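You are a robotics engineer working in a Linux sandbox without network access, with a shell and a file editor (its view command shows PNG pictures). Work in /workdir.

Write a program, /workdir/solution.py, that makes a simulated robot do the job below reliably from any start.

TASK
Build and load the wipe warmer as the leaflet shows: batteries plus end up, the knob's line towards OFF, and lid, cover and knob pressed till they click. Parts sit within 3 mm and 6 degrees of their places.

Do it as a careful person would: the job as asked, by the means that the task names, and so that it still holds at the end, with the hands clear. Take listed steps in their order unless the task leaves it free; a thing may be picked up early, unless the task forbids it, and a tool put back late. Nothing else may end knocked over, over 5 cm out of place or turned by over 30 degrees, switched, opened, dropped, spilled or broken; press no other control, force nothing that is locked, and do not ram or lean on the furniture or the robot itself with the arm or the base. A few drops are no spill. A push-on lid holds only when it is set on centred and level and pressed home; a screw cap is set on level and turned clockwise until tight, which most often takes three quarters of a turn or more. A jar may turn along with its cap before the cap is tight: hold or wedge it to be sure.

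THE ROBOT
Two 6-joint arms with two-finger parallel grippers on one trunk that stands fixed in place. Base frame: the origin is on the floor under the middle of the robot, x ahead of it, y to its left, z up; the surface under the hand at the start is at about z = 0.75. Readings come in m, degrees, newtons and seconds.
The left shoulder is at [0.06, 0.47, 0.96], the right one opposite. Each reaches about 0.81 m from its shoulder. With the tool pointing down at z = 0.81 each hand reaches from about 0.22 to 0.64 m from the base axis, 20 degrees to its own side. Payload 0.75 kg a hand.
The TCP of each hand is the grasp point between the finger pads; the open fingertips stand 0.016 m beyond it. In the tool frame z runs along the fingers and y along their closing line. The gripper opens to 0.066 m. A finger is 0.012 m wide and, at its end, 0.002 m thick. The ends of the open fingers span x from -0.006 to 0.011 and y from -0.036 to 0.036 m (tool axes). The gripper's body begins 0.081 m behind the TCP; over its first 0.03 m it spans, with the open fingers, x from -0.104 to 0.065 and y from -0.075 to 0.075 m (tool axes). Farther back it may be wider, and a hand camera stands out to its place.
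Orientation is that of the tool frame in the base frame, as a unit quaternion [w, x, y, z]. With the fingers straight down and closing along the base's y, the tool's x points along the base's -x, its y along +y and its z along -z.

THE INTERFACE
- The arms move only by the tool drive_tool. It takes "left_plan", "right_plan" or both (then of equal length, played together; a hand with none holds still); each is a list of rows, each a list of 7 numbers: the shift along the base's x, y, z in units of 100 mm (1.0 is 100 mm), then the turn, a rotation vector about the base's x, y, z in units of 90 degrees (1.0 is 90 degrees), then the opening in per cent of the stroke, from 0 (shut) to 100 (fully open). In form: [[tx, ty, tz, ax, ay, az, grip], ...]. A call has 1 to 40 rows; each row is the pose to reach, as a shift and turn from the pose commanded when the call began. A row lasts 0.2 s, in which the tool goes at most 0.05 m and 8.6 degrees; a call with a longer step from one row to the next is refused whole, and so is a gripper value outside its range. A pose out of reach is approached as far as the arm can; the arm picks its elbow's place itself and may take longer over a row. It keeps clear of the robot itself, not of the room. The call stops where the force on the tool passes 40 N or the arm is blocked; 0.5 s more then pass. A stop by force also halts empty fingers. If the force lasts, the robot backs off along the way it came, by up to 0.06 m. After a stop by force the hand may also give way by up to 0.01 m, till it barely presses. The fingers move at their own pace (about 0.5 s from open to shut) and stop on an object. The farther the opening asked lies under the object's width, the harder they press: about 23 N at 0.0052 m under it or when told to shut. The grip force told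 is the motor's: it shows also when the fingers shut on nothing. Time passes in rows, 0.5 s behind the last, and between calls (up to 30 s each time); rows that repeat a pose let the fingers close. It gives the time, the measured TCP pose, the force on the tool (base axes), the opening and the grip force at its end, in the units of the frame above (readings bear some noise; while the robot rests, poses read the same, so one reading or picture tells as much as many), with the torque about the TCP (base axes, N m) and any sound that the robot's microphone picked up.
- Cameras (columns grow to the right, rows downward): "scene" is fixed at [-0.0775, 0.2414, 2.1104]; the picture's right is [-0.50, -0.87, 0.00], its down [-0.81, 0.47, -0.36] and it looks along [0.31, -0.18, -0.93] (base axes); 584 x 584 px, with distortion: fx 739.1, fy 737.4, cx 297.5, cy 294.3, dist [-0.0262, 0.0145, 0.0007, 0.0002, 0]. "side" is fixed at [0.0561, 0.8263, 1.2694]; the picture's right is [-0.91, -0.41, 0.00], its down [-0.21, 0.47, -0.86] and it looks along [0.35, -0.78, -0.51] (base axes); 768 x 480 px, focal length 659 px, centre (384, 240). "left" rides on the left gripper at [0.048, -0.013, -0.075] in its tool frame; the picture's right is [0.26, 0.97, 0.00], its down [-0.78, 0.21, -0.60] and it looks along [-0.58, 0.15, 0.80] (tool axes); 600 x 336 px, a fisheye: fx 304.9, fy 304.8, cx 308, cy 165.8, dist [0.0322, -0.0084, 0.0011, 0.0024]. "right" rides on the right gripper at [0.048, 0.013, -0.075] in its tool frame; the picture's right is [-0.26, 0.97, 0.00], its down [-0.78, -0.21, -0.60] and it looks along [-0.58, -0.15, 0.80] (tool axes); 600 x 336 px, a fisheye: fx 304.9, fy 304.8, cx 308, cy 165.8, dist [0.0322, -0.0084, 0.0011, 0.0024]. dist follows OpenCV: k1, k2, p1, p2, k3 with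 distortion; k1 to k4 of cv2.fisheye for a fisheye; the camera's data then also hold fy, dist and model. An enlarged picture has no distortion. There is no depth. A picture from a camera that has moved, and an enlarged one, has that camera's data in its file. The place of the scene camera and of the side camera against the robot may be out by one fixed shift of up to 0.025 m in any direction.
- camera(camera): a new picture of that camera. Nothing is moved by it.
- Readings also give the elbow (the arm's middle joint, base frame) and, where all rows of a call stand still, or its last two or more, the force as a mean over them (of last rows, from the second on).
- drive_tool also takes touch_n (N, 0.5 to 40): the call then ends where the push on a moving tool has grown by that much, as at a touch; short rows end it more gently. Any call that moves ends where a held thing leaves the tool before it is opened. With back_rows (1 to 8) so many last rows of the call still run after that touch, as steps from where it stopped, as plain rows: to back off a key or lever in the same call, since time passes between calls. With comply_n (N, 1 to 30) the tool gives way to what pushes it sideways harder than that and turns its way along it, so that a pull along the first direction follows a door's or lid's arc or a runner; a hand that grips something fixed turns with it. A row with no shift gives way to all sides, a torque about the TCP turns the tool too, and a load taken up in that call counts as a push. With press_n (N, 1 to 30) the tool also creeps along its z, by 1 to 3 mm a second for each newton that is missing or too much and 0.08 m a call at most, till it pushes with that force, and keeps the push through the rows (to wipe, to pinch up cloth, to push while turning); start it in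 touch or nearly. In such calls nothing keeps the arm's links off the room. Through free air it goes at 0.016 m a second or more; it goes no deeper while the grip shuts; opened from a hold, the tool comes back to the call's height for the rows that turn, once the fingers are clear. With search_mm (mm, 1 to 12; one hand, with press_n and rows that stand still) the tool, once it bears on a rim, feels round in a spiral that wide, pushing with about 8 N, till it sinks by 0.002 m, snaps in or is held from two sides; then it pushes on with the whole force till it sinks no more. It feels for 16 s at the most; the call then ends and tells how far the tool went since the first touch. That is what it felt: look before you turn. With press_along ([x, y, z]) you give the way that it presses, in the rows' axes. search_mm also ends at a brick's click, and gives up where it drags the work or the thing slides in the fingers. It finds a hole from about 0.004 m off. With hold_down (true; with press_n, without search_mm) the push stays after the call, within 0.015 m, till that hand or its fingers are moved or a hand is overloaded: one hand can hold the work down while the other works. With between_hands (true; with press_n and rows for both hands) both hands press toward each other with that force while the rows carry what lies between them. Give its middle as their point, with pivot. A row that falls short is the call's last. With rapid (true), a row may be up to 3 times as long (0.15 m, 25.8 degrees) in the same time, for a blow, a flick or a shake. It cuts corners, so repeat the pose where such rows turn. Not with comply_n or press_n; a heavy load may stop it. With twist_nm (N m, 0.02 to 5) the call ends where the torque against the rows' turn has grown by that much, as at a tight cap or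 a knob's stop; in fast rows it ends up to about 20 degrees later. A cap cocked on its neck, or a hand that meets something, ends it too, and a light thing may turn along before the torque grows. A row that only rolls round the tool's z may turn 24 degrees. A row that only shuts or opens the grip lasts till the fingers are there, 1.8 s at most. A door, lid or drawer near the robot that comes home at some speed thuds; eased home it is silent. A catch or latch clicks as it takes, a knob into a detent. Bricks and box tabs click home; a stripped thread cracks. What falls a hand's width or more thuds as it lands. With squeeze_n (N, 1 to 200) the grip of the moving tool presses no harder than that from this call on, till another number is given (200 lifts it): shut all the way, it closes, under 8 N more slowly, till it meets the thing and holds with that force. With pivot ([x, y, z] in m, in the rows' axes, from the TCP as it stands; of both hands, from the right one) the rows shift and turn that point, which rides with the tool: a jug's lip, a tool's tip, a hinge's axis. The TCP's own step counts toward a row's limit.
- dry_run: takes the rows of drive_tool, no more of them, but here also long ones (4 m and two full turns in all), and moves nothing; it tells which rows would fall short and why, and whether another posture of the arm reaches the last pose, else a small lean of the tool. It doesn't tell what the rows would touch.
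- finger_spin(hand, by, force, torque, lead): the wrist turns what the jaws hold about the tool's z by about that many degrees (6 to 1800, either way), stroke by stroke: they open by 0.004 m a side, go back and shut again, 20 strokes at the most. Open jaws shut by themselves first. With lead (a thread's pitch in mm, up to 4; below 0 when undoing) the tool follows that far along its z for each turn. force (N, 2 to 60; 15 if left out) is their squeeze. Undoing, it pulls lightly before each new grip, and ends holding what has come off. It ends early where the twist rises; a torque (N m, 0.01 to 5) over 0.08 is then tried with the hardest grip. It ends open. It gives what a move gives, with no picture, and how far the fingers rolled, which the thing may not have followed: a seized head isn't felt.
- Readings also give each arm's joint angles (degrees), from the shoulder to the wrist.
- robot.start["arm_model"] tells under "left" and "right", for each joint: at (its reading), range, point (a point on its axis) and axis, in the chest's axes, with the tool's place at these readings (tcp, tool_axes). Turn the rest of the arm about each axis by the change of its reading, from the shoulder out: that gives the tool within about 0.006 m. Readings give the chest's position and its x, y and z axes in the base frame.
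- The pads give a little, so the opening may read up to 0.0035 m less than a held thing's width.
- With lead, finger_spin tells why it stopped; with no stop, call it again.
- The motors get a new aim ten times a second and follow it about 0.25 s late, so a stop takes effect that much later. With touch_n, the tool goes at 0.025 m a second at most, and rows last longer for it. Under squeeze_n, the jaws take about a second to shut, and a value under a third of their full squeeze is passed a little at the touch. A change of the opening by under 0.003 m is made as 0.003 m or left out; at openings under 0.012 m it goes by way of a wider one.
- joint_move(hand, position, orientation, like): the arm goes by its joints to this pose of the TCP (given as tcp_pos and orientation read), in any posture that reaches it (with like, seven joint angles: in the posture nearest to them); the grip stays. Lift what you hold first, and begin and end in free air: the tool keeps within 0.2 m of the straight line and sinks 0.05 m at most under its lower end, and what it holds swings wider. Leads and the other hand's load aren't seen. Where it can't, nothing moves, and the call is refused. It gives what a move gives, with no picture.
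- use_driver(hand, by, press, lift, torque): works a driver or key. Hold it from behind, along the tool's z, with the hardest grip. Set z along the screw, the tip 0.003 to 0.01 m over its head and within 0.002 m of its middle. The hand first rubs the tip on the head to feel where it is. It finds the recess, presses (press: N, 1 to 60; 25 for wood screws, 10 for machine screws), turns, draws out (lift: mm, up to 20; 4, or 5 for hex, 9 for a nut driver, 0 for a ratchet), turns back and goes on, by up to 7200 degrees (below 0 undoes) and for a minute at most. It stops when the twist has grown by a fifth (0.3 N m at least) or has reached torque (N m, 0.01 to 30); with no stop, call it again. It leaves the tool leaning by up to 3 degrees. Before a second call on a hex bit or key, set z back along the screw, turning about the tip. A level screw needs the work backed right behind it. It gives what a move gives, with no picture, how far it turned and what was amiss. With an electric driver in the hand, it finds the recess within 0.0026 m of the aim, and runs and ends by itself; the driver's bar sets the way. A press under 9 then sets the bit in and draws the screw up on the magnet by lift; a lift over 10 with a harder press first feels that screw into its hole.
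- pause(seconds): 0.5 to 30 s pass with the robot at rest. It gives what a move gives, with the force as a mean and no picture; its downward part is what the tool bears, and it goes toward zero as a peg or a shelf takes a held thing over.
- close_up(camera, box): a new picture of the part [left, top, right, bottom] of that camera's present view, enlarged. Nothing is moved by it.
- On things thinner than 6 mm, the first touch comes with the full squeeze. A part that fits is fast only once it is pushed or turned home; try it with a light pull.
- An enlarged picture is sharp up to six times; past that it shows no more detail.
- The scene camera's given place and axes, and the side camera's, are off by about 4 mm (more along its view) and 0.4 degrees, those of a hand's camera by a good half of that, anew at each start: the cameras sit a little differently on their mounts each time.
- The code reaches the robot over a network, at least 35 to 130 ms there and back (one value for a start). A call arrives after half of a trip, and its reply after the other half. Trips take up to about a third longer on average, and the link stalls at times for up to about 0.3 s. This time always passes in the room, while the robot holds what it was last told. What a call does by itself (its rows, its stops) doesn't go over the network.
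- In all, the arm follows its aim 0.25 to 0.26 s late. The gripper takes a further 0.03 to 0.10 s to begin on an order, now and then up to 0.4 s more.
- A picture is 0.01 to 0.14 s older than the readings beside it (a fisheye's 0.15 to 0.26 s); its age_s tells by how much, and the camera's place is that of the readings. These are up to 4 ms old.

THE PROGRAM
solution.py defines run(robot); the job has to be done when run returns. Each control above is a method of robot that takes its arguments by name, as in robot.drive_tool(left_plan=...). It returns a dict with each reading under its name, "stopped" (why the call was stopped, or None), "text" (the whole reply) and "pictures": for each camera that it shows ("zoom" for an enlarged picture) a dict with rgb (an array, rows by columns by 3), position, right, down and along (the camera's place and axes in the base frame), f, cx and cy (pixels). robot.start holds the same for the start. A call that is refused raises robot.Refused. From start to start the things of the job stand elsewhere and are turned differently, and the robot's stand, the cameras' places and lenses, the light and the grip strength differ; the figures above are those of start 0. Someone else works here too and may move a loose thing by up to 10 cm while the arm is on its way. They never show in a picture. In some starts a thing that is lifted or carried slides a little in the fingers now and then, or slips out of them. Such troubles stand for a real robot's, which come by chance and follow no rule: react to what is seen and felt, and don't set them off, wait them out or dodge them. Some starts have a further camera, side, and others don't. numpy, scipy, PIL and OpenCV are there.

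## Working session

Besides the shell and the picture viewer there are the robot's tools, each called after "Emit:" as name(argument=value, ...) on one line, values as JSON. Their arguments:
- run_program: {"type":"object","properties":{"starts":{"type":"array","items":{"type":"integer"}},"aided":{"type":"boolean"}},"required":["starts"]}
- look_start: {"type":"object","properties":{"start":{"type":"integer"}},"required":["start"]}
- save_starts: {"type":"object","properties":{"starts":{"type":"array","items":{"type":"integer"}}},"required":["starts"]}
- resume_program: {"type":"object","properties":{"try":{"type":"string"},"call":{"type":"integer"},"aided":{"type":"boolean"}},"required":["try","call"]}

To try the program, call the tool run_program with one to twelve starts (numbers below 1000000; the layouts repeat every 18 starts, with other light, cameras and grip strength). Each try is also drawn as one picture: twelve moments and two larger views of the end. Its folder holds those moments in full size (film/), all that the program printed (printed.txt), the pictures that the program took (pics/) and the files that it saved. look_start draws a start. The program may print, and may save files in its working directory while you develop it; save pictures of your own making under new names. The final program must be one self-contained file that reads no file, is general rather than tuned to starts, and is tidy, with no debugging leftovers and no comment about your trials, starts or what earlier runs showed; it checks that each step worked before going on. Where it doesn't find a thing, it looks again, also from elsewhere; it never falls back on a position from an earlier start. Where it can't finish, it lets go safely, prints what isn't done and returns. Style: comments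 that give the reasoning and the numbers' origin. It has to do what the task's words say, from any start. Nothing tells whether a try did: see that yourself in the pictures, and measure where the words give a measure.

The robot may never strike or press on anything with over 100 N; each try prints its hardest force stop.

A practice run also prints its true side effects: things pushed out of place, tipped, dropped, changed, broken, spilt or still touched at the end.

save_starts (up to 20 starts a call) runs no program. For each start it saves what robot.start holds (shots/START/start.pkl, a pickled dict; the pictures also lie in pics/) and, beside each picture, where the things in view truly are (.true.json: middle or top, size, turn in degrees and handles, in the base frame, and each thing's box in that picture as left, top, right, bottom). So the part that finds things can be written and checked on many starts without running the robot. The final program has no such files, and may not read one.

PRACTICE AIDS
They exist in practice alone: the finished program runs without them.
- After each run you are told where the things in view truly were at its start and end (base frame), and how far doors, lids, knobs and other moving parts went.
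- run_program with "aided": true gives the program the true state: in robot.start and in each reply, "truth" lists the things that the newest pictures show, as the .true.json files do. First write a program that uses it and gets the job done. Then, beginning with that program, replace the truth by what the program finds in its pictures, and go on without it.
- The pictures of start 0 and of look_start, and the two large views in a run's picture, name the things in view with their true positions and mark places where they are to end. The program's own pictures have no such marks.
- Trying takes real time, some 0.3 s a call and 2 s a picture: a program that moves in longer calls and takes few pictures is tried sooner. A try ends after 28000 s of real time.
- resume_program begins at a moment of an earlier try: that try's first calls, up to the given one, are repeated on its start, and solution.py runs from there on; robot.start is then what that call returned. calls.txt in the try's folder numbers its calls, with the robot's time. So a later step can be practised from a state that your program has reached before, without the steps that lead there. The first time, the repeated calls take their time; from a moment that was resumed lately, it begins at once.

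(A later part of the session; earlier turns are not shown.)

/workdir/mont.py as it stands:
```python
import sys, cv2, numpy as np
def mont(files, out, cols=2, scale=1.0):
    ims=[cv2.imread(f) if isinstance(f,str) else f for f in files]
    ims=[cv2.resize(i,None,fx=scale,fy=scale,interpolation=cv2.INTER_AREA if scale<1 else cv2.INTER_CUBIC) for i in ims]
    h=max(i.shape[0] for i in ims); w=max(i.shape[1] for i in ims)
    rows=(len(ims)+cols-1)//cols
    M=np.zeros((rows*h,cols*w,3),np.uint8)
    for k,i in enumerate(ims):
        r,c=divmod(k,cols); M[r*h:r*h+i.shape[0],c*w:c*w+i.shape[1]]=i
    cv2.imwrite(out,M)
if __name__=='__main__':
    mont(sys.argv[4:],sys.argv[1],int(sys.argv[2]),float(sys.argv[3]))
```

Emit:
run_program(starts=[117,118,119,120,121,122,123,124,125])

```text
start 117: the program ran to its end; ended at 1058 s after 437 calls; force stops 0; side effects: none; picture: runs/022_start117/film.png
truly, at the start (base frame, m): warmer housing middle [0.385, 0.075, 0.788], turned 48.0 degrees; heater plate middle [0.271, 0.429, 0.767], turned -78.0 degrees; twin tub middle [0.408, 0.459, 0.776], turned -78.0 degrees; wipe stack middle [0.299, 0.3, 0.769], turned -78.0 degrees; press plate middle [0.427, -0.326, 0.761], turned -79.0 degrees; wipe stack middle [0.436, 0.329, 0.769], turned -78.0 degrees; press plate middle [0.564, -0.298, 0.761], turned -79.0 degrees; battery middle [0.356, -0.148, 0.779], turned -79.0 degrees; battery middle [0.42, -0.135, 0.779], turned -79.0 degrees; warmer lid middle [0.54, -0.165, 0.77], turned -79.0 degrees; battery cover middle [0.397, -0.203, 0.764], turned -79.0 degrees; heat knob middle [0.41, -0.265, 0.763], turned -79.0 degrees; parts tray middle [0.478, -0.226, 0.757], turned -79.0 degrees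; parts tray middle [0.35, 0.395, 0.757], turned -78.0 degrees
truly, at the end (base frame, m): warmer housing middle [0.371, -0.022, 0.788], turned 14.0 degrees; heater plate middle [0.334, -0.031, 0.771], turned -166.0 degrees; twin tub middle [0.333, -0.031, 0.784], turned -166.0 degrees; wipe stack middle [0.368, -0.023, 0.781], turned -167.0 degrees; press plate middle [0.368, -0.022, 0.803], turned -167.0 degrees; wipe stack middle [0.299, -0.039, 0.781], turned -167.0 degrees; press plate middle [0.3, -0.037, 0.803], turned 14.0 degrees; battery middle [0.435, 0.029, 0.803], turned -66.0 degrees; battery middle [0.442, 0.0, 0.803], turned -68.0 degrees; warmer lid middle [0.334, -0.031, 0.824], turned 14.0 degrees; battery cover middle [0.439, 0.015, 0.824], turned -166.0 degrees; heat knob middle [0.452, -0.039, 0.823], turned 14.0 degrees
truly, parts that move: yellow bottle lid turns from 0 (shut) to 150 (open) degrees: -0 at the start, -0 to -0 on the way, -0 at the end; cream bottle lid turns from 0 (shut) to 150 (open) degrees: -0 at the start, -0 to -0 on the way, -0 at the end; navy bottle lid turns from 0 (shut) to 150 (open) degrees: -0 at the start, -0 to -0 on the way, -0 at the end
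Press plate, attempt 1: the fingers closed to 0.0 mm, not to 36.0
Press plate, attempt 2: the fingers closed to 0.0 mm, not to 36.0
Press plate, attempt 3: the fingers closed to 0.0 mm, not to 36.0
Press plate, attempt 4: the fingers closed to 0.0 mm, not to 36.0
Press plate, attempt 5: the fingers closed to 0.0 mm, not to 36.0
Battery cover, attempt 1: the battery cover is not where it was expected
The wipe warmer is built and loaded.

start 118: the program ran to its end; ended at 1130 s after 462 calls; force stops 0; side effects: none; picture: runs/022_start118/film.png
truly, at the start (base frame, m): warmer housing middle [0.459, 0.107, 0.788], turned -172.0 degrees; heater plate middle [0.362, 0.433, 0.767], turned -82.0 degrees; twin tub middle [0.501, 0.452, 0.776], turned -82.0 degrees; wipe stack middle [0.38, 0.302, 0.769], turned -82.0 degrees; press plate middle [0.458, -0.298, 0.761], turned -82.0 degrees; wipe stack middle [0.518, 0.321, 0.769], turned -82.0 degrees; press plate middle [0.596, -0.278, 0.761], turned -82.0 degrees; battery middle [0.396, -0.117, 0.779], turned -82.0 degrees; battery middle [0.46, -0.108, 0.779], turned -82.0 degrees; warmer lid middle [0.579, -0.143, 0.77], turned -82.0 degrees; battery cover middle [0.435, -0.175, 0.764], turned -82.0 degrees; heat knob middle [0.444, -0.237, 0.763], turned -82.0 degrees; parts tray middle [0.514, -0.201, 0.757], turned -82.0 degrees; parts tray middle [0.438, 0.393, 0.757], turned -82.0 degrees
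truly, at the end (base frame, m): warmer housing middle [0.441, 0.007, 0.788], turned -171.0 degrees; heater plate middle [0.479, 0.013, 0.771], turned -171.0 degrees; twin tub middle [0.478, 0.013, 0.784], turned -171.0 degrees; wipe stack middle [0.442, 0.007, 0.781], turned -171.0 degrees; press plate middle [0.513, 0.019, 0.803], turned 9.0 degrees; wipe stack middle [0.513, 0.019, 0.781], turned -171.0 degrees; press plate middle [0.442, 0.008, 0.803], turned -171.0 degrees; battery middle [0.368, -0.01, 0.803], turned -58.0 degrees; battery middle [0.372, -0.039, 0.803], turned -46.0 degrees; warmer lid middle [0.478, 0.013, 0.824], turned 10.0 degrees; battery cover middle [0.37, -0.025, 0.824], turned 9.0 degrees; heat knob middle [0.361, 0.03, 0.823], turned -171.0 degrees
truly, parts that move: yellow bottle lid turns from 0 (shut) to 150 (open) degrees: -0 at the start, -0 to -0 on the way, -0 at the end; navy bottle lid turns from 0 (shut) to 150 (open) degrees: -0 at the start, -0 to -0 on the way, -0 at the end
Lid, attempt 1: the lid can't be set in as it is held
Lid, attempt 2: the lid can't be set in as it is held
Lid, attempt 3: the lid can't be set in as it is held
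Lid, attempt 4: the lid can't be set in as it is held
Lid, attempt 5: the lid can't be set in as it is held
The wipe warmer is built and loaded.

start 119: the program ran to its end; ended at 671 s after 347 calls; force stops 0; side effects: none; picture: runs/022_start119/film.png
truly, at the start (base frame, m): warmer housing middle [0.466, -0.035, 0.788], turned -121.0 degrees; heater plate middle [0.423, 0.34, 0.767], turned -99.0 degrees; twin tub middle [0.561, 0.318, 0.776], turned -99.0 degrees; wipe stack middle [0.402, 0.21, 0.769], turned -99.0 degrees; press plate middle [0.284, -0.416, 0.761], turned -102.0 degrees; wipe stack middle [0.54, 0.188, 0.769], turned -99.0 degrees; press plate middle [0.421, -0.446, 0.761], turned -102.0 degrees; battery middle [0.29, -0.225, 0.779], turned -102.0 degrees; battery middle [0.353, -0.239, 0.779], turned -102.0 degrees; warmer lid middle [0.452, -0.313, 0.77], turned -102.0 degrees; battery cover middle [0.306, -0.292, 0.764], turned -102.0 degrees; heat knob middle [0.293, -0.354, 0.763], turned -102.0 degrees; parts tray middle [0.371, -0.345, 0.757], turned -102.0 degrees; parts tray middle [0.484, 0.28, 0.757], turned -99.0 degrees; wet wipe middle [0.661, -0.343, 0.759], its own corners [[0.675, -0.326, 0.756], [0.713, -0.309, 0.753], [0.605, -0.381, 0.772], [0.612, -0.395, 0.75]], 27% lying open; wipe warmer leaflet middle [0.683, -0.056, 0.883], turned -99.0 degrees
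truly, at the end (base frame, m): warmer housing middle [0.363, -0.023, 0.788], turned -87.0 degrees; heater plate middle [0.361, 0.015, 0.771], turned -87.0 degrees; twin tub middle [0.361, 0.015, 0.784], turned -87.0 degrees; wipe stack middle [0.36, 0.049, 0.781], turned -87.0 degrees; press plate middle [0.362, -0.019, 0.803], turned -87.0 degrees; wipe stack middle [0.364, -0.021, 0.781], turned -87.0 degrees; press plate middle [0.359, 0.05, 0.803], turned -87.0 degrees; battery middle [0.402, -0.097, 0.803], turned -133.0 degrees; battery middle [0.372, -0.098, 0.803], turned -87.0 degrees; warmer lid middle [0.361, 0.015, 0.824], turned -87.0 degrees; battery cover middle [0.386, -0.097, 0.824], turned -87.0 degrees; heat knob middle [0.331, -0.1, 0.823], turned -87.0 degrees
truly, parts that move: navy bottle lid turns from 0 (shut) to 150 (open) degrees: -0 at the start, -0 to -0 on the way, -0 at the end; navy bottle lid turns from 0 (shut) to 150 (open) degrees: -0 at the start, -0 to -0 on the way, -0 at the end; yellow bottle lid turns from 0 (shut) to 150 (open) degrees: -0 at the start, -0 to -0 on the way, -0 at the end; cream bottle lid turns from 0 (shut) to 150 (open) degrees: -0 at the start, -0 to -0 on the way, -0 at the end
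Heater plate, attempt 1: the heater plate is not where it was expected
The wipe warmer is built and loaded.

start 120: the program ran to its end; ended at 909 s after 435 calls; force stops 0; side effects: none; picture: runs/022_start120/film.png
truly, at the start (base frame, m): warmer housing middle [0.449, 0.006, 0.788], turned -25.0 degrees; heater plate middle [0.431, 0.318, 0.767], turned -98.0 degrees; twin tub middle [0.57, 0.299, 0.776], turned -98.0 degrees; wipe stack middle [0.413, 0.187, 0.769], turned -98.0 degrees; press plate middle [0.303, -0.454, 0.761], turned -101.0 degrees; wipe stack middle [0.552, 0.168, 0.769], turned -98.0 degrees; press plate middle [0.44, -0.481, 0.761], turned -101.0 degrees; battery middle [0.304, -0.263, 0.779], turned -101.0 degrees; battery middle [0.368, -0.275, 0.779], turned -101.0 degrees; warmer lid middle [0.468, -0.348, 0.77], turned -101.0 degrees; battery cover middle [0.322, -0.33, 0.764], turned -101.0 degrees; heat knob middle [0.31, -0.392, 0.763], turned -101.0 degrees; parts tray middle [0.494, 0.259, 0.757], turned -98.0 degrees; parts tray middle [0.388, -0.381, 0.757], turned -101.0 degrees; wipe warmer leaflet middle [0.7, -0.073, 0.883], turned -98.0 degrees
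truly, at the end (base frame, m): warmer housing middle [0.409, -0.045, 0.788], turned -21.0 degrees; heater plate middle [0.373, -0.032, 0.771], turned 159.0 degrees; twin tub middle [0.373, -0.032, 0.784], turned 159.0 degrees; wipe stack middle [0.341, -0.019, 0.781], turned 159.0 degrees; press plate middle [0.406, -0.044, 0.803], turned -20.0 degrees; wipe stack middle [0.406, -0.045, 0.781], turned 159.0 degrees; press plate middle [0.34, -0.021, 0.803], turned -20.0 degrees; battery middle [0.48, -0.067, 0.803], turned -103.0 degrees; battery middle [0.491, -0.039, 0.803], turned -79.0 degrees; warmer lid middle [0.373, -0.032, 0.824], turned -21.0 degrees; battery cover middle [0.486, -0.053, 0.824], turned -21.0 degrees; heat knob middle [0.466, -0.105, 0.823], turned -20.0 degrees
truly, parts that move: yellow bottle lid turns from 0 (shut) to 150 (open) degrees: -0 at the start, -0 to -0 on the way, -0 at the end; navy bottle lid turns from 0 (shut) to 150 (open) degrees: -0 at the start, -0 to -0 on the way, -0 at the end
Heater plate, attempt 1: stopped in row 7 (left hand): the held thing left the tool; the commanded pose is now the measured one
Press plate, attempt 1: the press plate sticks 5 mm over its seat
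Press plate, attempt 1: the press plate is not where it was expected
The wipe warmer is built and loaded.

start 121: the program ran to its end; ended at 665 s after 316 calls; force stops 0; side effects: none; picture: runs/022_start121/film.png
truly, at the start (base frame, m): warmer housing middle [0.404, -0.032, 0.788], turned -94.0 degrees; heater plate middle [0.401, 0.319, 0.767], turned -95.0 degrees; twin tub middle [0.541, 0.305, 0.776], turned -95.0 degrees; wipe stack middle [0.389, 0.187, 0.769], turned -95.0 degrees; press plate middle [0.303, -0.428, 0.761], turned -98.0 degrees; wipe stack middle [0.528, 0.174, 0.769], turned -95.0 degrees; press plate middle [0.442, -0.447, 0.761], turned -98.0 degrees; battery middle [0.295, -0.237, 0.779], turned -98.0 degrees; battery middle [0.359, -0.246, 0.779], turned -98.0 degrees; warmer lid middle [0.463, -0.313, 0.77], turned -98.0 degrees; battery cover middle [0.316, -0.302, 0.764], turned -98.0 degrees; heat knob middle [0.307, -0.365, 0.763], turned -98.0 degrees; parts tray middle [0.385, -0.35, 0.757], turned -98.0 degrees; parts tray middle [0.466, 0.262, 0.757], turned -95.0 degrees; wipe warmer leaflet middle [0.686, -0.06, 0.883], turned -95.0 degrees
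truly, at the end (base frame, m): warmer housing middle [0.404, -0.032, 0.788], turned -94.0 degrees; heater plate middle [0.407, 0.006, 0.771], turned -94.0 degrees; twin tub middle [0.406, 0.007, 0.784], turned -94.0 degrees; wipe stack middle [0.408, 0.043, 0.781], turned -94.0 degrees; press plate middle [0.404, -0.027, 0.803], turned -94.0 degrees; wipe stack middle [0.403, -0.028, 0.781], turned -94.0 degrees; press plate middle [0.409, 0.043, 0.803], turned -94.0 degrees; battery middle [0.404, -0.107, 0.803], turned -83.0 degrees; battery middle [0.433, -0.109, 0.803], turned 95.0 degrees; warmer lid middle [0.407, 0.006, 0.824], turned -95.0 degrees; battery cover middle [0.418, -0.108, 0.824], turned -94.0 degrees; heat knob middle [0.362, -0.104, 0.823], turned -94.0 degrees
truly, parts that move: yellow bottle lid turns from 0 (shut) to 150 (open) degrees: -0 at the start, -0 to -0 on the way, -0 at the end; navy bottle lid turns from 0 (shut) to 150 (open) degrees: -0 at the start, -0 to -0 on the way, -0 at the end
Battery, attempt 1: the battery is not where it was expected
The wipe warmer is built and loaded.

start 122: the program ran to its end; ended at 616 s after 319 calls; force stops 0; side effects: none; picture: runs/022_start122/film.png
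truly, at the start (base frame, m): warmer housing middle [0.528, -0.046, 0.788], turned -98.0 degrees; heater plate middle [0.489, 0.31, 0.767], turned -103.0 degrees; twin tub middle [0.628, 0.306, 0.776], turned 163.0 degrees; wipe stack middle [0.459, 0.182, 0.769], turned -103.0 degrees; press plate middle [0.346, -0.399, 0.761], turned -103.0 degrees; wipe stack middle [0.595, 0.149, 0.769], turned -103.0 degrees; press plate middle [0.483, -0.43, 0.761], turned -103.0 degrees; battery middle [0.353, -0.208, 0.779], turned -103.0 degrees; battery middle [0.417, -0.222, 0.779], turned -103.0 degrees; warmer lid middle [0.515, -0.297, 0.77], turned -103.0 degrees; battery cover middle [0.369, -0.275, 0.764], turned -103.0 degrees; heat knob middle [0.355, -0.336, 0.763], turned -103.0 degrees; parts tray middle [0.434, -0.328, 0.757], turned -103.0 degrees; parts tray middle [0.546, 0.245, 0.757], turned -103.0 degrees
truly, at the end (base frame, m): warmer housing middle [0.389, -0.034, 0.788], turned -98.0 degrees; heater plate middle [0.394, 0.004, 0.771], turned -98.0 degrees; twin tub middle [0.395, 0.005, 0.784], turned 82.0 degrees; wipe stack middle [0.399, 0.04, 0.781], turned -98.0 degrees; press plate middle [0.39, -0.03, 0.803], turned -98.0 degrees; wipe stack middle [0.39, -0.031, 0.781], turned -97.0 degrees; press plate middle [0.401, 0.04, 0.803], turned -98.0 degrees; battery middle [0.414, -0.113, 0.803], turned -110.0 degrees; battery middle [0.384, -0.109, 0.803], turned -75.0 degrees; warmer lid middle [0.394, 0.004, 0.824], turned -98.0 degrees; battery cover middle [0.399, -0.111, 0.824], turned -98.0 degrees; heat knob middle [0.344, -0.103, 0.823], turned -98.0 degrees
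truly, parts that move: yellow bottle lid turns from 0 (shut) to 150 (open) degrees: -0 at the start, -0 to -0 on the way, -0 at the end; cream bottle lid turns from 0 (shut) to 150 (open) degrees: -0 at the start, -0 to -0 on the way, -0 at the end
The wipe warmer is built and loaded.

start 123: the program ran to its end; ended at 569 s after 300 calls; force stops 0; side effects: none; picture: runs/022_start123/film.png
truly, at the start (base frame, m): warmer housing middle [0.374, 0.023, 0.788], turned -38.0 degrees; heater plate middle [0.356, 0.365, 0.767], turned -95.0 degrees; twin tub middle [0.495, 0.353, 0.776], turned -95.0 degrees; wipe stack middle [0.344, 0.233, 0.769], turned -95.0 degrees; press plate middle [0.267, -0.413, 0.761], turned -97.0 degrees; wipe stack middle [0.484, 0.221, 0.769], turned -95.0 degrees; press plate middle [0.405, -0.431, 0.761], turned -97.0 degrees; battery middle [0.256, -0.222, 0.779], turned -97.0 degrees; battery middle [0.321, -0.23, 0.779], turned -97.0 degrees; warmer lid middle [0.425, -0.296, 0.77], turned -97.0 degrees; battery cover middle [0.278, -0.287, 0.764], turned -97.0 degrees; heat knob middle [0.27, -0.35, 0.763], turned -97.0 degrees; parts tray middle [0.347, -0.335, 0.757], turned -97.0 degrees; wipe warmer leaflet middle [0.646, -0.023, 0.883], turned -95.0 degrees; parts tray middle [0.421, 0.309, 0.757], turned -95.0 degrees; wet wipe middle [0.643, -0.299, 0.759], its own corners [[0.656, -0.281, 0.756], [0.693, -0.261, 0.753], [0.591, -0.341, 0.772], [0.598, -0.354, 0.75]], 27% lying open
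truly, at the end (base frame, m): warmer housing middle [0.374, 0.023, 0.788], turned -38.0 degrees; heater plate middle [0.345, 0.047, 0.771], turned 142.0 degrees; twin tub middle [0.344, 0.047, 0.784], turned 142.0 degrees; wipe stack middle [0.372, 0.024, 0.781], turned 142.0 degrees; press plate middle [0.371, 0.025, 0.803], turned 142.0 degrees; wipe stack middle [0.316, 0.069, 0.781], turned 142.0 degrees; press plate middle [0.316, 0.067, 0.803], turned -38.0 degrees; battery middle [0.437, -0.019, 0.803], turned -96.0 degrees; battery middle [0.455, 0.004, 0.803], turned -74.0 degrees; warmer lid middle [0.344, 0.047, 0.824], turned -38.0 degrees; battery cover middle [0.445, -0.007, 0.824], turned -39.0 degrees; heat knob middle [0.411, -0.051, 0.823], turned -38.0 degrees
truly, parts that move: yellow bottle lid turns from 0 (shut) to 150 (open) degrees: -0 at the start, -0 to -0 on the way, -0 at the end
The wipe warmer is built and loaded.

start 124: the program ran to its end; ended at 610 s after 308 calls; force stops 0; side effects: none; picture: runs/022_start124/film.png
truly, at the start (base frame, m): warmer housing middle [0.402, 0.018, 0.788], turned -32.0 degrees; heater plate middle [0.351, 0.351, 0.767], turned -90.0 degrees; twin tub middle [0.491, 0.35, 0.776], turned -90.0 degrees; wipe stack middle [0.351, 0.219, 0.769], turned -90.0 degrees; press plate middle [0.333, -0.363, 0.761], turned -88.0 degrees; wipe stack middle [0.491, 0.218, 0.769], turned -90.0 degrees; press plate middle [0.473, -0.358, 0.761], turned -88.0 degrees; battery middle [0.291, -0.176, 0.779], turned -88.0 degrees; battery middle [0.356, -0.174, 0.779], turned -88.0 degrees; warmer lid middle [0.47, -0.222, 0.77], turned -88.0 degrees; battery cover middle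 [0.323, -0.237, 0.764], turned -88.0 degrees; heat knob middle [0.325, -0.3, 0.763], turned -88.0 degrees; parts tray middle [0.399, -0.272, 0.757], turned -88.0 degrees; parts tray middle [0.421, 0.3, 0.757], turned -90.0 degrees; wipe warmer leaflet middle [0.67, 0.0, 0.883], turned -90.0 degrees
truly, at the end (base frame, m): warmer housing middle [0.402, 0.018, 0.788], turned -32.0 degrees; heater plate middle [0.37, 0.038, 0.771], turned 148.0 degrees; twin tub middle [0.37, 0.038, 0.784], turned 148.0 degrees; wipe stack middle [0.4, 0.02, 0.781], turned 148.0 degrees; press plate middle [0.399, 0.019, 0.803], turned -32.0 degrees; wipe stack middle [0.341, 0.057, 0.781], turned 148.0 degrees; press plate middle [0.341, 0.057, 0.803], turned -32.0 degrees; battery middle [0.484, 0.008, 0.803], turned -65.0 degrees; battery middle [0.468, -0.018, 0.803], turned -65.0 degrees; warmer lid middle [0.37, 0.038, 0.824], turned -32.0 degrees; battery cover middle [0.476, -0.005, 0.824], turned -32.0 degrees; heat knob middle [0.446, -0.052, 0.823], turned -32.0 degrees
truly, parts that move: yellow bottle lid turns from 0 (shut) to 150 (open) degrees: -0 at the start, -0 to -0 on the way, -0 at the end
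The wipe warmer is built and loaded.

start 125: the program ran to its end; ended at 742 s after 354 calls; force stops 0; side effects: none; picture: runs/022_start125/film.png
truly, at the start (base frame, m): warmer housing middle [0.41, 0.1, 0.788], turned -78.0 degrees; heater plate middle [0.314, 0.409, 0.767], turned -80.0 degrees; twin tub middle [0.452, 0.433, 0.776], turned -80.0 degrees; wipe stack middle [0.337, 0.279, 0.769], turned -80.0 degrees; press plate middle [0.426, -0.354, 0.761], turned -79.0 degrees; wipe stack middle [0.475, 0.303, 0.769], turned -80.0 degrees; press plate middle [0.563, -0.328, 0.761], turned -79.0 degrees; battery middle [0.356, -0.176, 0.779], turned -79.0 degrees; battery middle [0.42, -0.163, 0.779], turned -79.0 degrees; warmer lid middle [0.54, -0.194, 0.77], turned -79.0 degrees; battery cover middle [0.397, -0.231, 0.764], turned -79.0 degrees; heat knob middle [0.409, -0.293, 0.763], turned -79.0 degrees; parts tray middle [0.392, 0.371, 0.757], turned -80.0 degrees; wipe warmer leaflet middle [0.689, 0.118, 0.883], turned -80.0 degrees; parts tray middle [0.478, -0.254, 0.757], turned -79.0 degrees
truly, at the end (base frame, m): warmer housing middle [0.362, -0.015, 0.788], turned -84.0 degrees; heater plate middle [0.357, 0.024, 0.771], turned -84.0 degrees; twin tub middle [0.358, 0.023, 0.784], turned -84.0 degrees; wipe stack middle [0.362, -0.011, 0.781], turned -84.0 degrees; press plate middle [0.362, -0.011, 0.803], turned -84.0 degrees; wipe stack middle [0.355, 0.059, 0.781], turned -84.0 degrees; press plate middle [0.354, 0.058, 0.803], turned -84.0 degrees; battery middle [0.374, -0.089, 0.803], turned -92.0 degrees; battery middle [0.404, -0.086, 0.803], turned -126.0 degrees; warmer lid middle [0.358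, 0.023, 0.824], turned -84.0 degrees; battery cover middle [0.389, -0.087, 0.824], turned -84.0 degrees; heat knob middle [0.333, -0.093, 0.823], turned -81.0 degrees
truly, parts that move: yellow bottle lid turns from 0 (shut) to 150 (open) degrees: -0 at the start, -0 to -0 on the way, -0 at the end; navy bottle lid turns from 0 (shut) to 150 (open) degrees: -0 at the start, -0 to -0 on the way, -0 at the end
The wipe warmer is built and loaded.
```

```bash
cd /workdir && cp -r src bak/src_022; grep -E "calibrated" runs/022_start117/log.txt; grep -E "== slide|PRINT|hous |haul" runs/022_start117/log.txt | grep -B3 -A4 "attempt [15]: the fingers" | cut -c1-150; echo; grep -E "=====|== slide|PRINT|held" runs/022_start118/log.txt | sed -n '/===== press/,/===== battery/p' | cut -c1-130; echo; grep -B9 "sticks" runs/022_start120/log.txt | cut -c1-130; echo; sed -n '/===== knob/,$p' runs/022_start125/log.txt | grep -v -E "far|hous" | cut -c1-130; f=$(grep -B1 "attempt 1: the fingers" runs/022_start117/log.txt | head -1 | cut -d' ' -f3); g=$(grep -A9 "attempt 5: the fingers" runs/022_start117/log.txt | grep hous | tail -1 | cut -d' ' -f3); echo $f $g;  python3 mont.py tmp/m.png 2 0.8 runs/022_start117/${f}_*.jpg
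```

```text
c22 76s calibrated 9.65 [ 2.4 1.2 -1. -3.7 3.2 -0.5] [ 0.4 0.7 -0.6 0.1 -0.6 0.7] [-21.5 -4.2 -5.1 -0.3 -0.3 0.3]
c140 301s == slide left [75. 19.2 65.6] 15.00 [ -10. -100. 0. 0. 0. -35.]
c143 326s v051 hous 0.84 531.70 [-3.7 0.8 1. 0.6 -0.3 0.1]
c145 330s v052 hous 0.85 309.67 [-0.5 -0.2 -1.2 -0.6 0.1 -0.2]
PRINT Press plate, attempt 1: the fingers closed to 0.0 mm, not to 36.0
c160 371s == slide left [75. 19.2 65.6] 15.00 [ -10. -100. 0. 0. 0. -35.]
c163 405s v057 hous 0.84 537.96 [-2.8 0.8 1.1 0.6 -0.4 0.3]
c166 410s v058 hous 0.84 305.70 [-0.6 -0.1 -1.1 -0.6 0.2 -0.2]
PRINT Press plate, attempt 2: the fingers closed to 0.0 mm, not to 36.0
--
c221 607s == slide left [75. 19.2 65.6] 15.00 [ -10. -100. 0. 0. 0. -35.]
c224 638s v075 hous 0.84 530.92 [-2. 0.6 0.9 0.5 -0.6 0.4]
c226 642s v076 hous 0.83 301.40 [-1.2 0.1 -1.3 -0.5 0.3 -0.1]
PRINT Press plate, attempt 5: the fingers closed to 0.0 mm, not to 36.0
c249 711s v084 hous 0.84 344.09 [-1. -1.2 -1. 0.2 0. 0.3]
c251 714s v086 hous 0.87 372.11 [-0.2 0.4 1.1 -0. -0.2 -0.1]
c262 730s v087 hous 0.87 571.82 [ 0.1 0.4 -0.8 0.1 0.3 0. ]
c262 730s == slide left [75. 19.2 65.6] 15.00 [ -10. -100. 0. 0. 0. -35.]

c146 304s ===== press plate right 6.71 30.00 44
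c155 339s v054 held 0.94 156.41 [ 0.6 0.1 -0.6 -0.5 -1.4 -0.3] 43.30
c157 341s v056 held 0.92 153.21 [ 0.1 0. -0.1 0. -0.1 0.1] 43.30
c167 356s ===== press plate right 2.42 15.00 44
c175 377s v062 held 0.80 129.57 [ 0.8 -0.6 -0.8 -0.4 0.4 0.5] 43.30
c177 381s v064 held 0.89 144.56 [ 0.9 -0.6 -1.9 0.6 1.3 -0.1] 43.30
c194 408s ===== lid right 5.10 20.59 12
c202 434s v070 held 0.80 176.69 [-0.1 -0.9 -0.4 3.8 -0. -1.4] 11.20
c204 437s v072 held 0.82 181.57 [-0.1 0.1 0.1 0.3 0. -0.1] 11.20
PRINT Lid, attempt 1: the lid can't be set in as it is held
c221 490s ===== lid right 4.96 20.59 12
c229 534s v080 held 0.81 187.88 [ 0.1 -0.9 -0.2 3.6 -0.2 -1.4] 11.20
PRINT Lid, attempt 2: the lid can't be set in as it is held
c246 584s ===== lid right 4.96 20.59 12
c254 626s v088 held 0.79 181.31 [-1. -0.9 -1.5 3.4 -0.2 -1.5] 11.20
c256 630s v090 held 0.83 188.19 [-0.3 0.1 0.1 0.5 0. 0.2] 11.20
PRINT Lid, attempt 3: the lid can't be set in as it is held
c273 680s ===== lid right 4.96 20.59 12
c282 728s v098 held 0.82 186.20 [ 0.3 -0.7 -0.2 3.3 0.6 -1.3] 11.20
PRINT Lid, attempt 4: the lid can't be set in as it is held
c299 776s ===== lid right 4.96 20.59 12
c307 823s v106 held 0.79 179.13 [-0.7 -0.9 -1.3 3.1 -0.1 -1.7] 11.20
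c309 826s v108 held 0.83 188.05 [-0.4 0.1 0.2 0.5 0.1 0.2] 11.20
PRINT Lid, attempt 5: the lid can't be set in as it is held
c326 872s ===== lid right 5.40 25.00 12
c337 922s v116 held 0.87 194.10 [-0.2 0.3 0.5 0.2 0.3 -0.2] 11.00
c339 925s v118 held 0.85 188.75 [ 0. 0. 0. 0.1 0.1 -0. ] 11.00
c347 937s v120 held 0.88 198.00 [ 0.1 0. -0.1 0.1 0.4 0.1] 11.00
c356 950s ===== battery right 0.39 0.00 26

c168 401s v058 part 0.88 166.54 [ 0.9 -0.2 -0.2 0.1 -0.4 -0.4]
c172 410s v059 held 0.92 140.05 [ 0.6 0. -0.4 0.2 0.1 -0.2] 21.20
c172 410s v060 hous 0.88 387.26 [-1.6 -2.1 -0.4 -0.2 -0.2 0.1]
c174 412s v061 held 0.91 139.53 [-0.1 0. 0.1 -0.5 0.3 -0.1] 21.20
c174 412s v062 hous 0.90 331.40 [ 0.2 0.2 -0.1 0. 0. -0.1]
c176 416s hop 0 [-0. 1.4 -5.1] [-0.7 1. 3.9]
c177 418s down 4.63 [-1.8 -1.3 10. ]
c178 420s push 6 [1.1 3.2 7.5] 21.20
c179 421s push 12 [0.9 1. 9.7] 21.20
PRINT Press plate, attempt 1: the press plate sticks 5 mm over its seat

c319 690s ===== knob right 0.19 0.00 27
   !! 320 ['head pan, tilt: [4.7, 60.8]']
c321 694s v115 part 0.93 76.44 [ 0.2 0.5 2.4 -0.1 -0.6 -1. ]
   !! 322 ['head pan, tilt: [4.7, 60.8]']
c323 697s v116 part 0.78 89.52 [-0.3 -0.5 -1.3 -0.3 -0.4 3.2]
   !! 324 ['head pan, tilt: [4.7, 60.8]']
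   !! 325 ['head pan, tilt: [4.7, 60.8]']
   !! 326 ['head pan, tilt: [4.7, 60.8]']
   !! 327 ['head pan, tilt: [4.7, 60.8]']
c328 706s v117 held 0.96 83.79 [-0.8 -0. 1.4 -0.6 1.4 0.2] 27.00
   !! 329 ['head pan, tilt: [4.7, 60.8]']
c330 708s v119 held 0.93 80.47 [-0. -0. 0.1 -0.1 -0. 0.3] 27.00
   !! 331 ['head pan, tilt: [4.7, 60.8]']
   !! 332 ['head pan, tilt: [4.7, 60.8]']
c332 712s hop 0 [-0.1 0.3 -1.8] [-1.6 -2.3 9.5]
   !! 333 ['head pan, tilt: [4.7, 60.8]']
   !! 334 ['head pan, tilt: [4.7, 60.8]']
   !! 335 ['head pan, tilt: [4.7, 60.8]']
c335 718s hop 1 [ 0.9 0. -6. ] [-0.5 -0.4 1.4]
   !! 336 ['head pan, tilt: [4.7, 60.8]']
c336 719s down 1.61 [-0.3 -1.3 9.3]
c337 719s v121 held 0.92 80.15 [ 0. 0.2 -0.3 -0.1 0. -0.2] 27.00
c337 719s trim [ 0.2 0. 2. 0. -0. -0.2]
   !! 338 ['head pan, tilt: [4.7, 60.8]']
c338 721s push 10 [1.5 1.9 9.8] 27.00
c339 721s v123 held 0.92 80.21 [ 0.1 0.1 -0.2 -0.1 0. -0.4] 27.00
c339 721s trim [ 0.1 0.1 2.1 -0. 0. -0.3]
   !! 340 ['head pan, tilt: [4.7, 60.8]']
c340 723s push 16 [ 0.8 0.1 13.9] 27.00
c341 723s v125 held 0.93 81.08 [ 0.1 0.1 -0.1 -0.1 0.1 -0.4] 27.00
c341 723s trim [-0.3 -0.2 2.2 -0.1 0.1 -0.3]
   !! 342 ['head pan, tilt: [4.7, 60.8]']
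c342 725s push 22 [ 0.3 2.1 19.7] 27.00
c343 725s v127 held 0.93 80.52 [ 0. 0. -0.1 -0.1 0. -0.4] 27.00
c343 725s trim [-0.2 -0.2 2.2 -0.1 0.1 -0.3]
   !! 344 ['head pan, tilt: [4.7, 60.8]']
c344 727s push 27 [ 2.7 5. 19.1] 27.00
c345 727s v129 held 0.91 80.10 [-0.2 0. -4.5 -0.1 -0.1 -0.3] 27.00
c345 727s trim [-0.4 -0.2 2.4 0.1 -0. -0.2]
   !! 346 ['head pan, tilt: [4.7, 60.8]', 'heard: snap']
c346 729s push 32 [ 0.8 1.8 23.1] 27.30
   !! 347 ['head pan, tilt: [4.7, 60.8]']
   !! 348 ['head pan, tilt: [4.7, 60.8]']
   !! 349 ['head pan, tilt: [4.7, 60.8]']
   !! 350 ['head pan, tilt: [4.7, 60.8]']
   !! 351 ['head pan, tilt: [4.7, 60.8]']
c352 736s v132 sits 0.85 72.14 [-0.1 -0.5 1.6 0.3 -0.1 3. ]
   !! 353 ['head pan, tilt: [4.7, 60.8]']
PRINT The wipe warmer is built and loaded.
real 1103.8116037845612
v052
```

View /workdir/tmp/m.png

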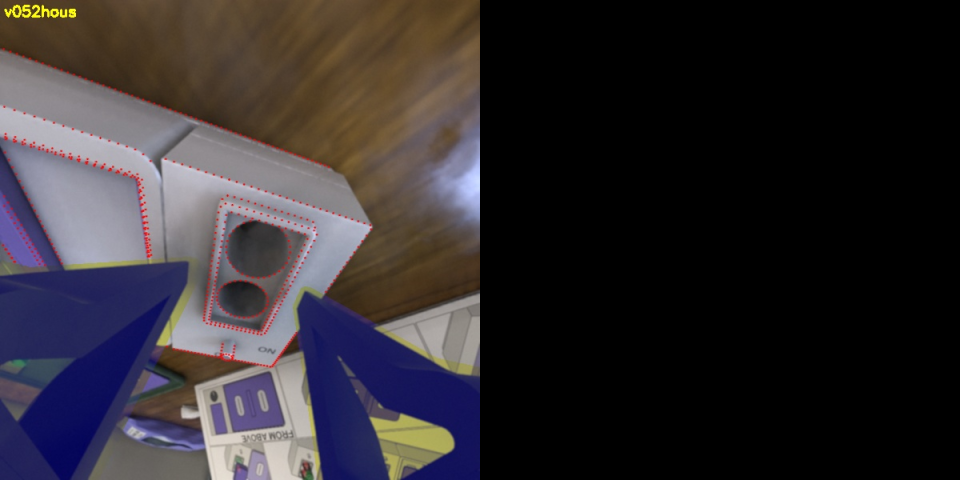

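```bash
cd /workdir && ls && wc -l src/*.py && cat build.sh
```

```text
bak
build.sh
explib.py
geo.py
mont.py
old
pics
runs
rv.py
shots
solution.py
src
start0
stats.py
sub.py
tmp
truth18.pkl
    95 src/a_base.py
   136 src/b_shape.py
   215 src/c_parts.py
   171 src/d_vision.py
   120 src/e_search.py
    89 src/g_kin.py
    68 src/h_hand.py
   215 src/i_arm.py
   150 src/j_bench.py
   227 src/k_plan.py
    83 src/l_calibrate.py
   271 src/m_transfer.py
   208 src/p_job.py
    75 src/z_dev.py
  2123 total
#!/bin/bash
# build.sh [final]
cd /workdir
if [ "$1" = final ]; then cat src/[a-y]_*.py | grep -v '#DEV' > solution.py; else cat src/[a-z]_*.py > solution.py; fi
python3 -c "import solution" 
```

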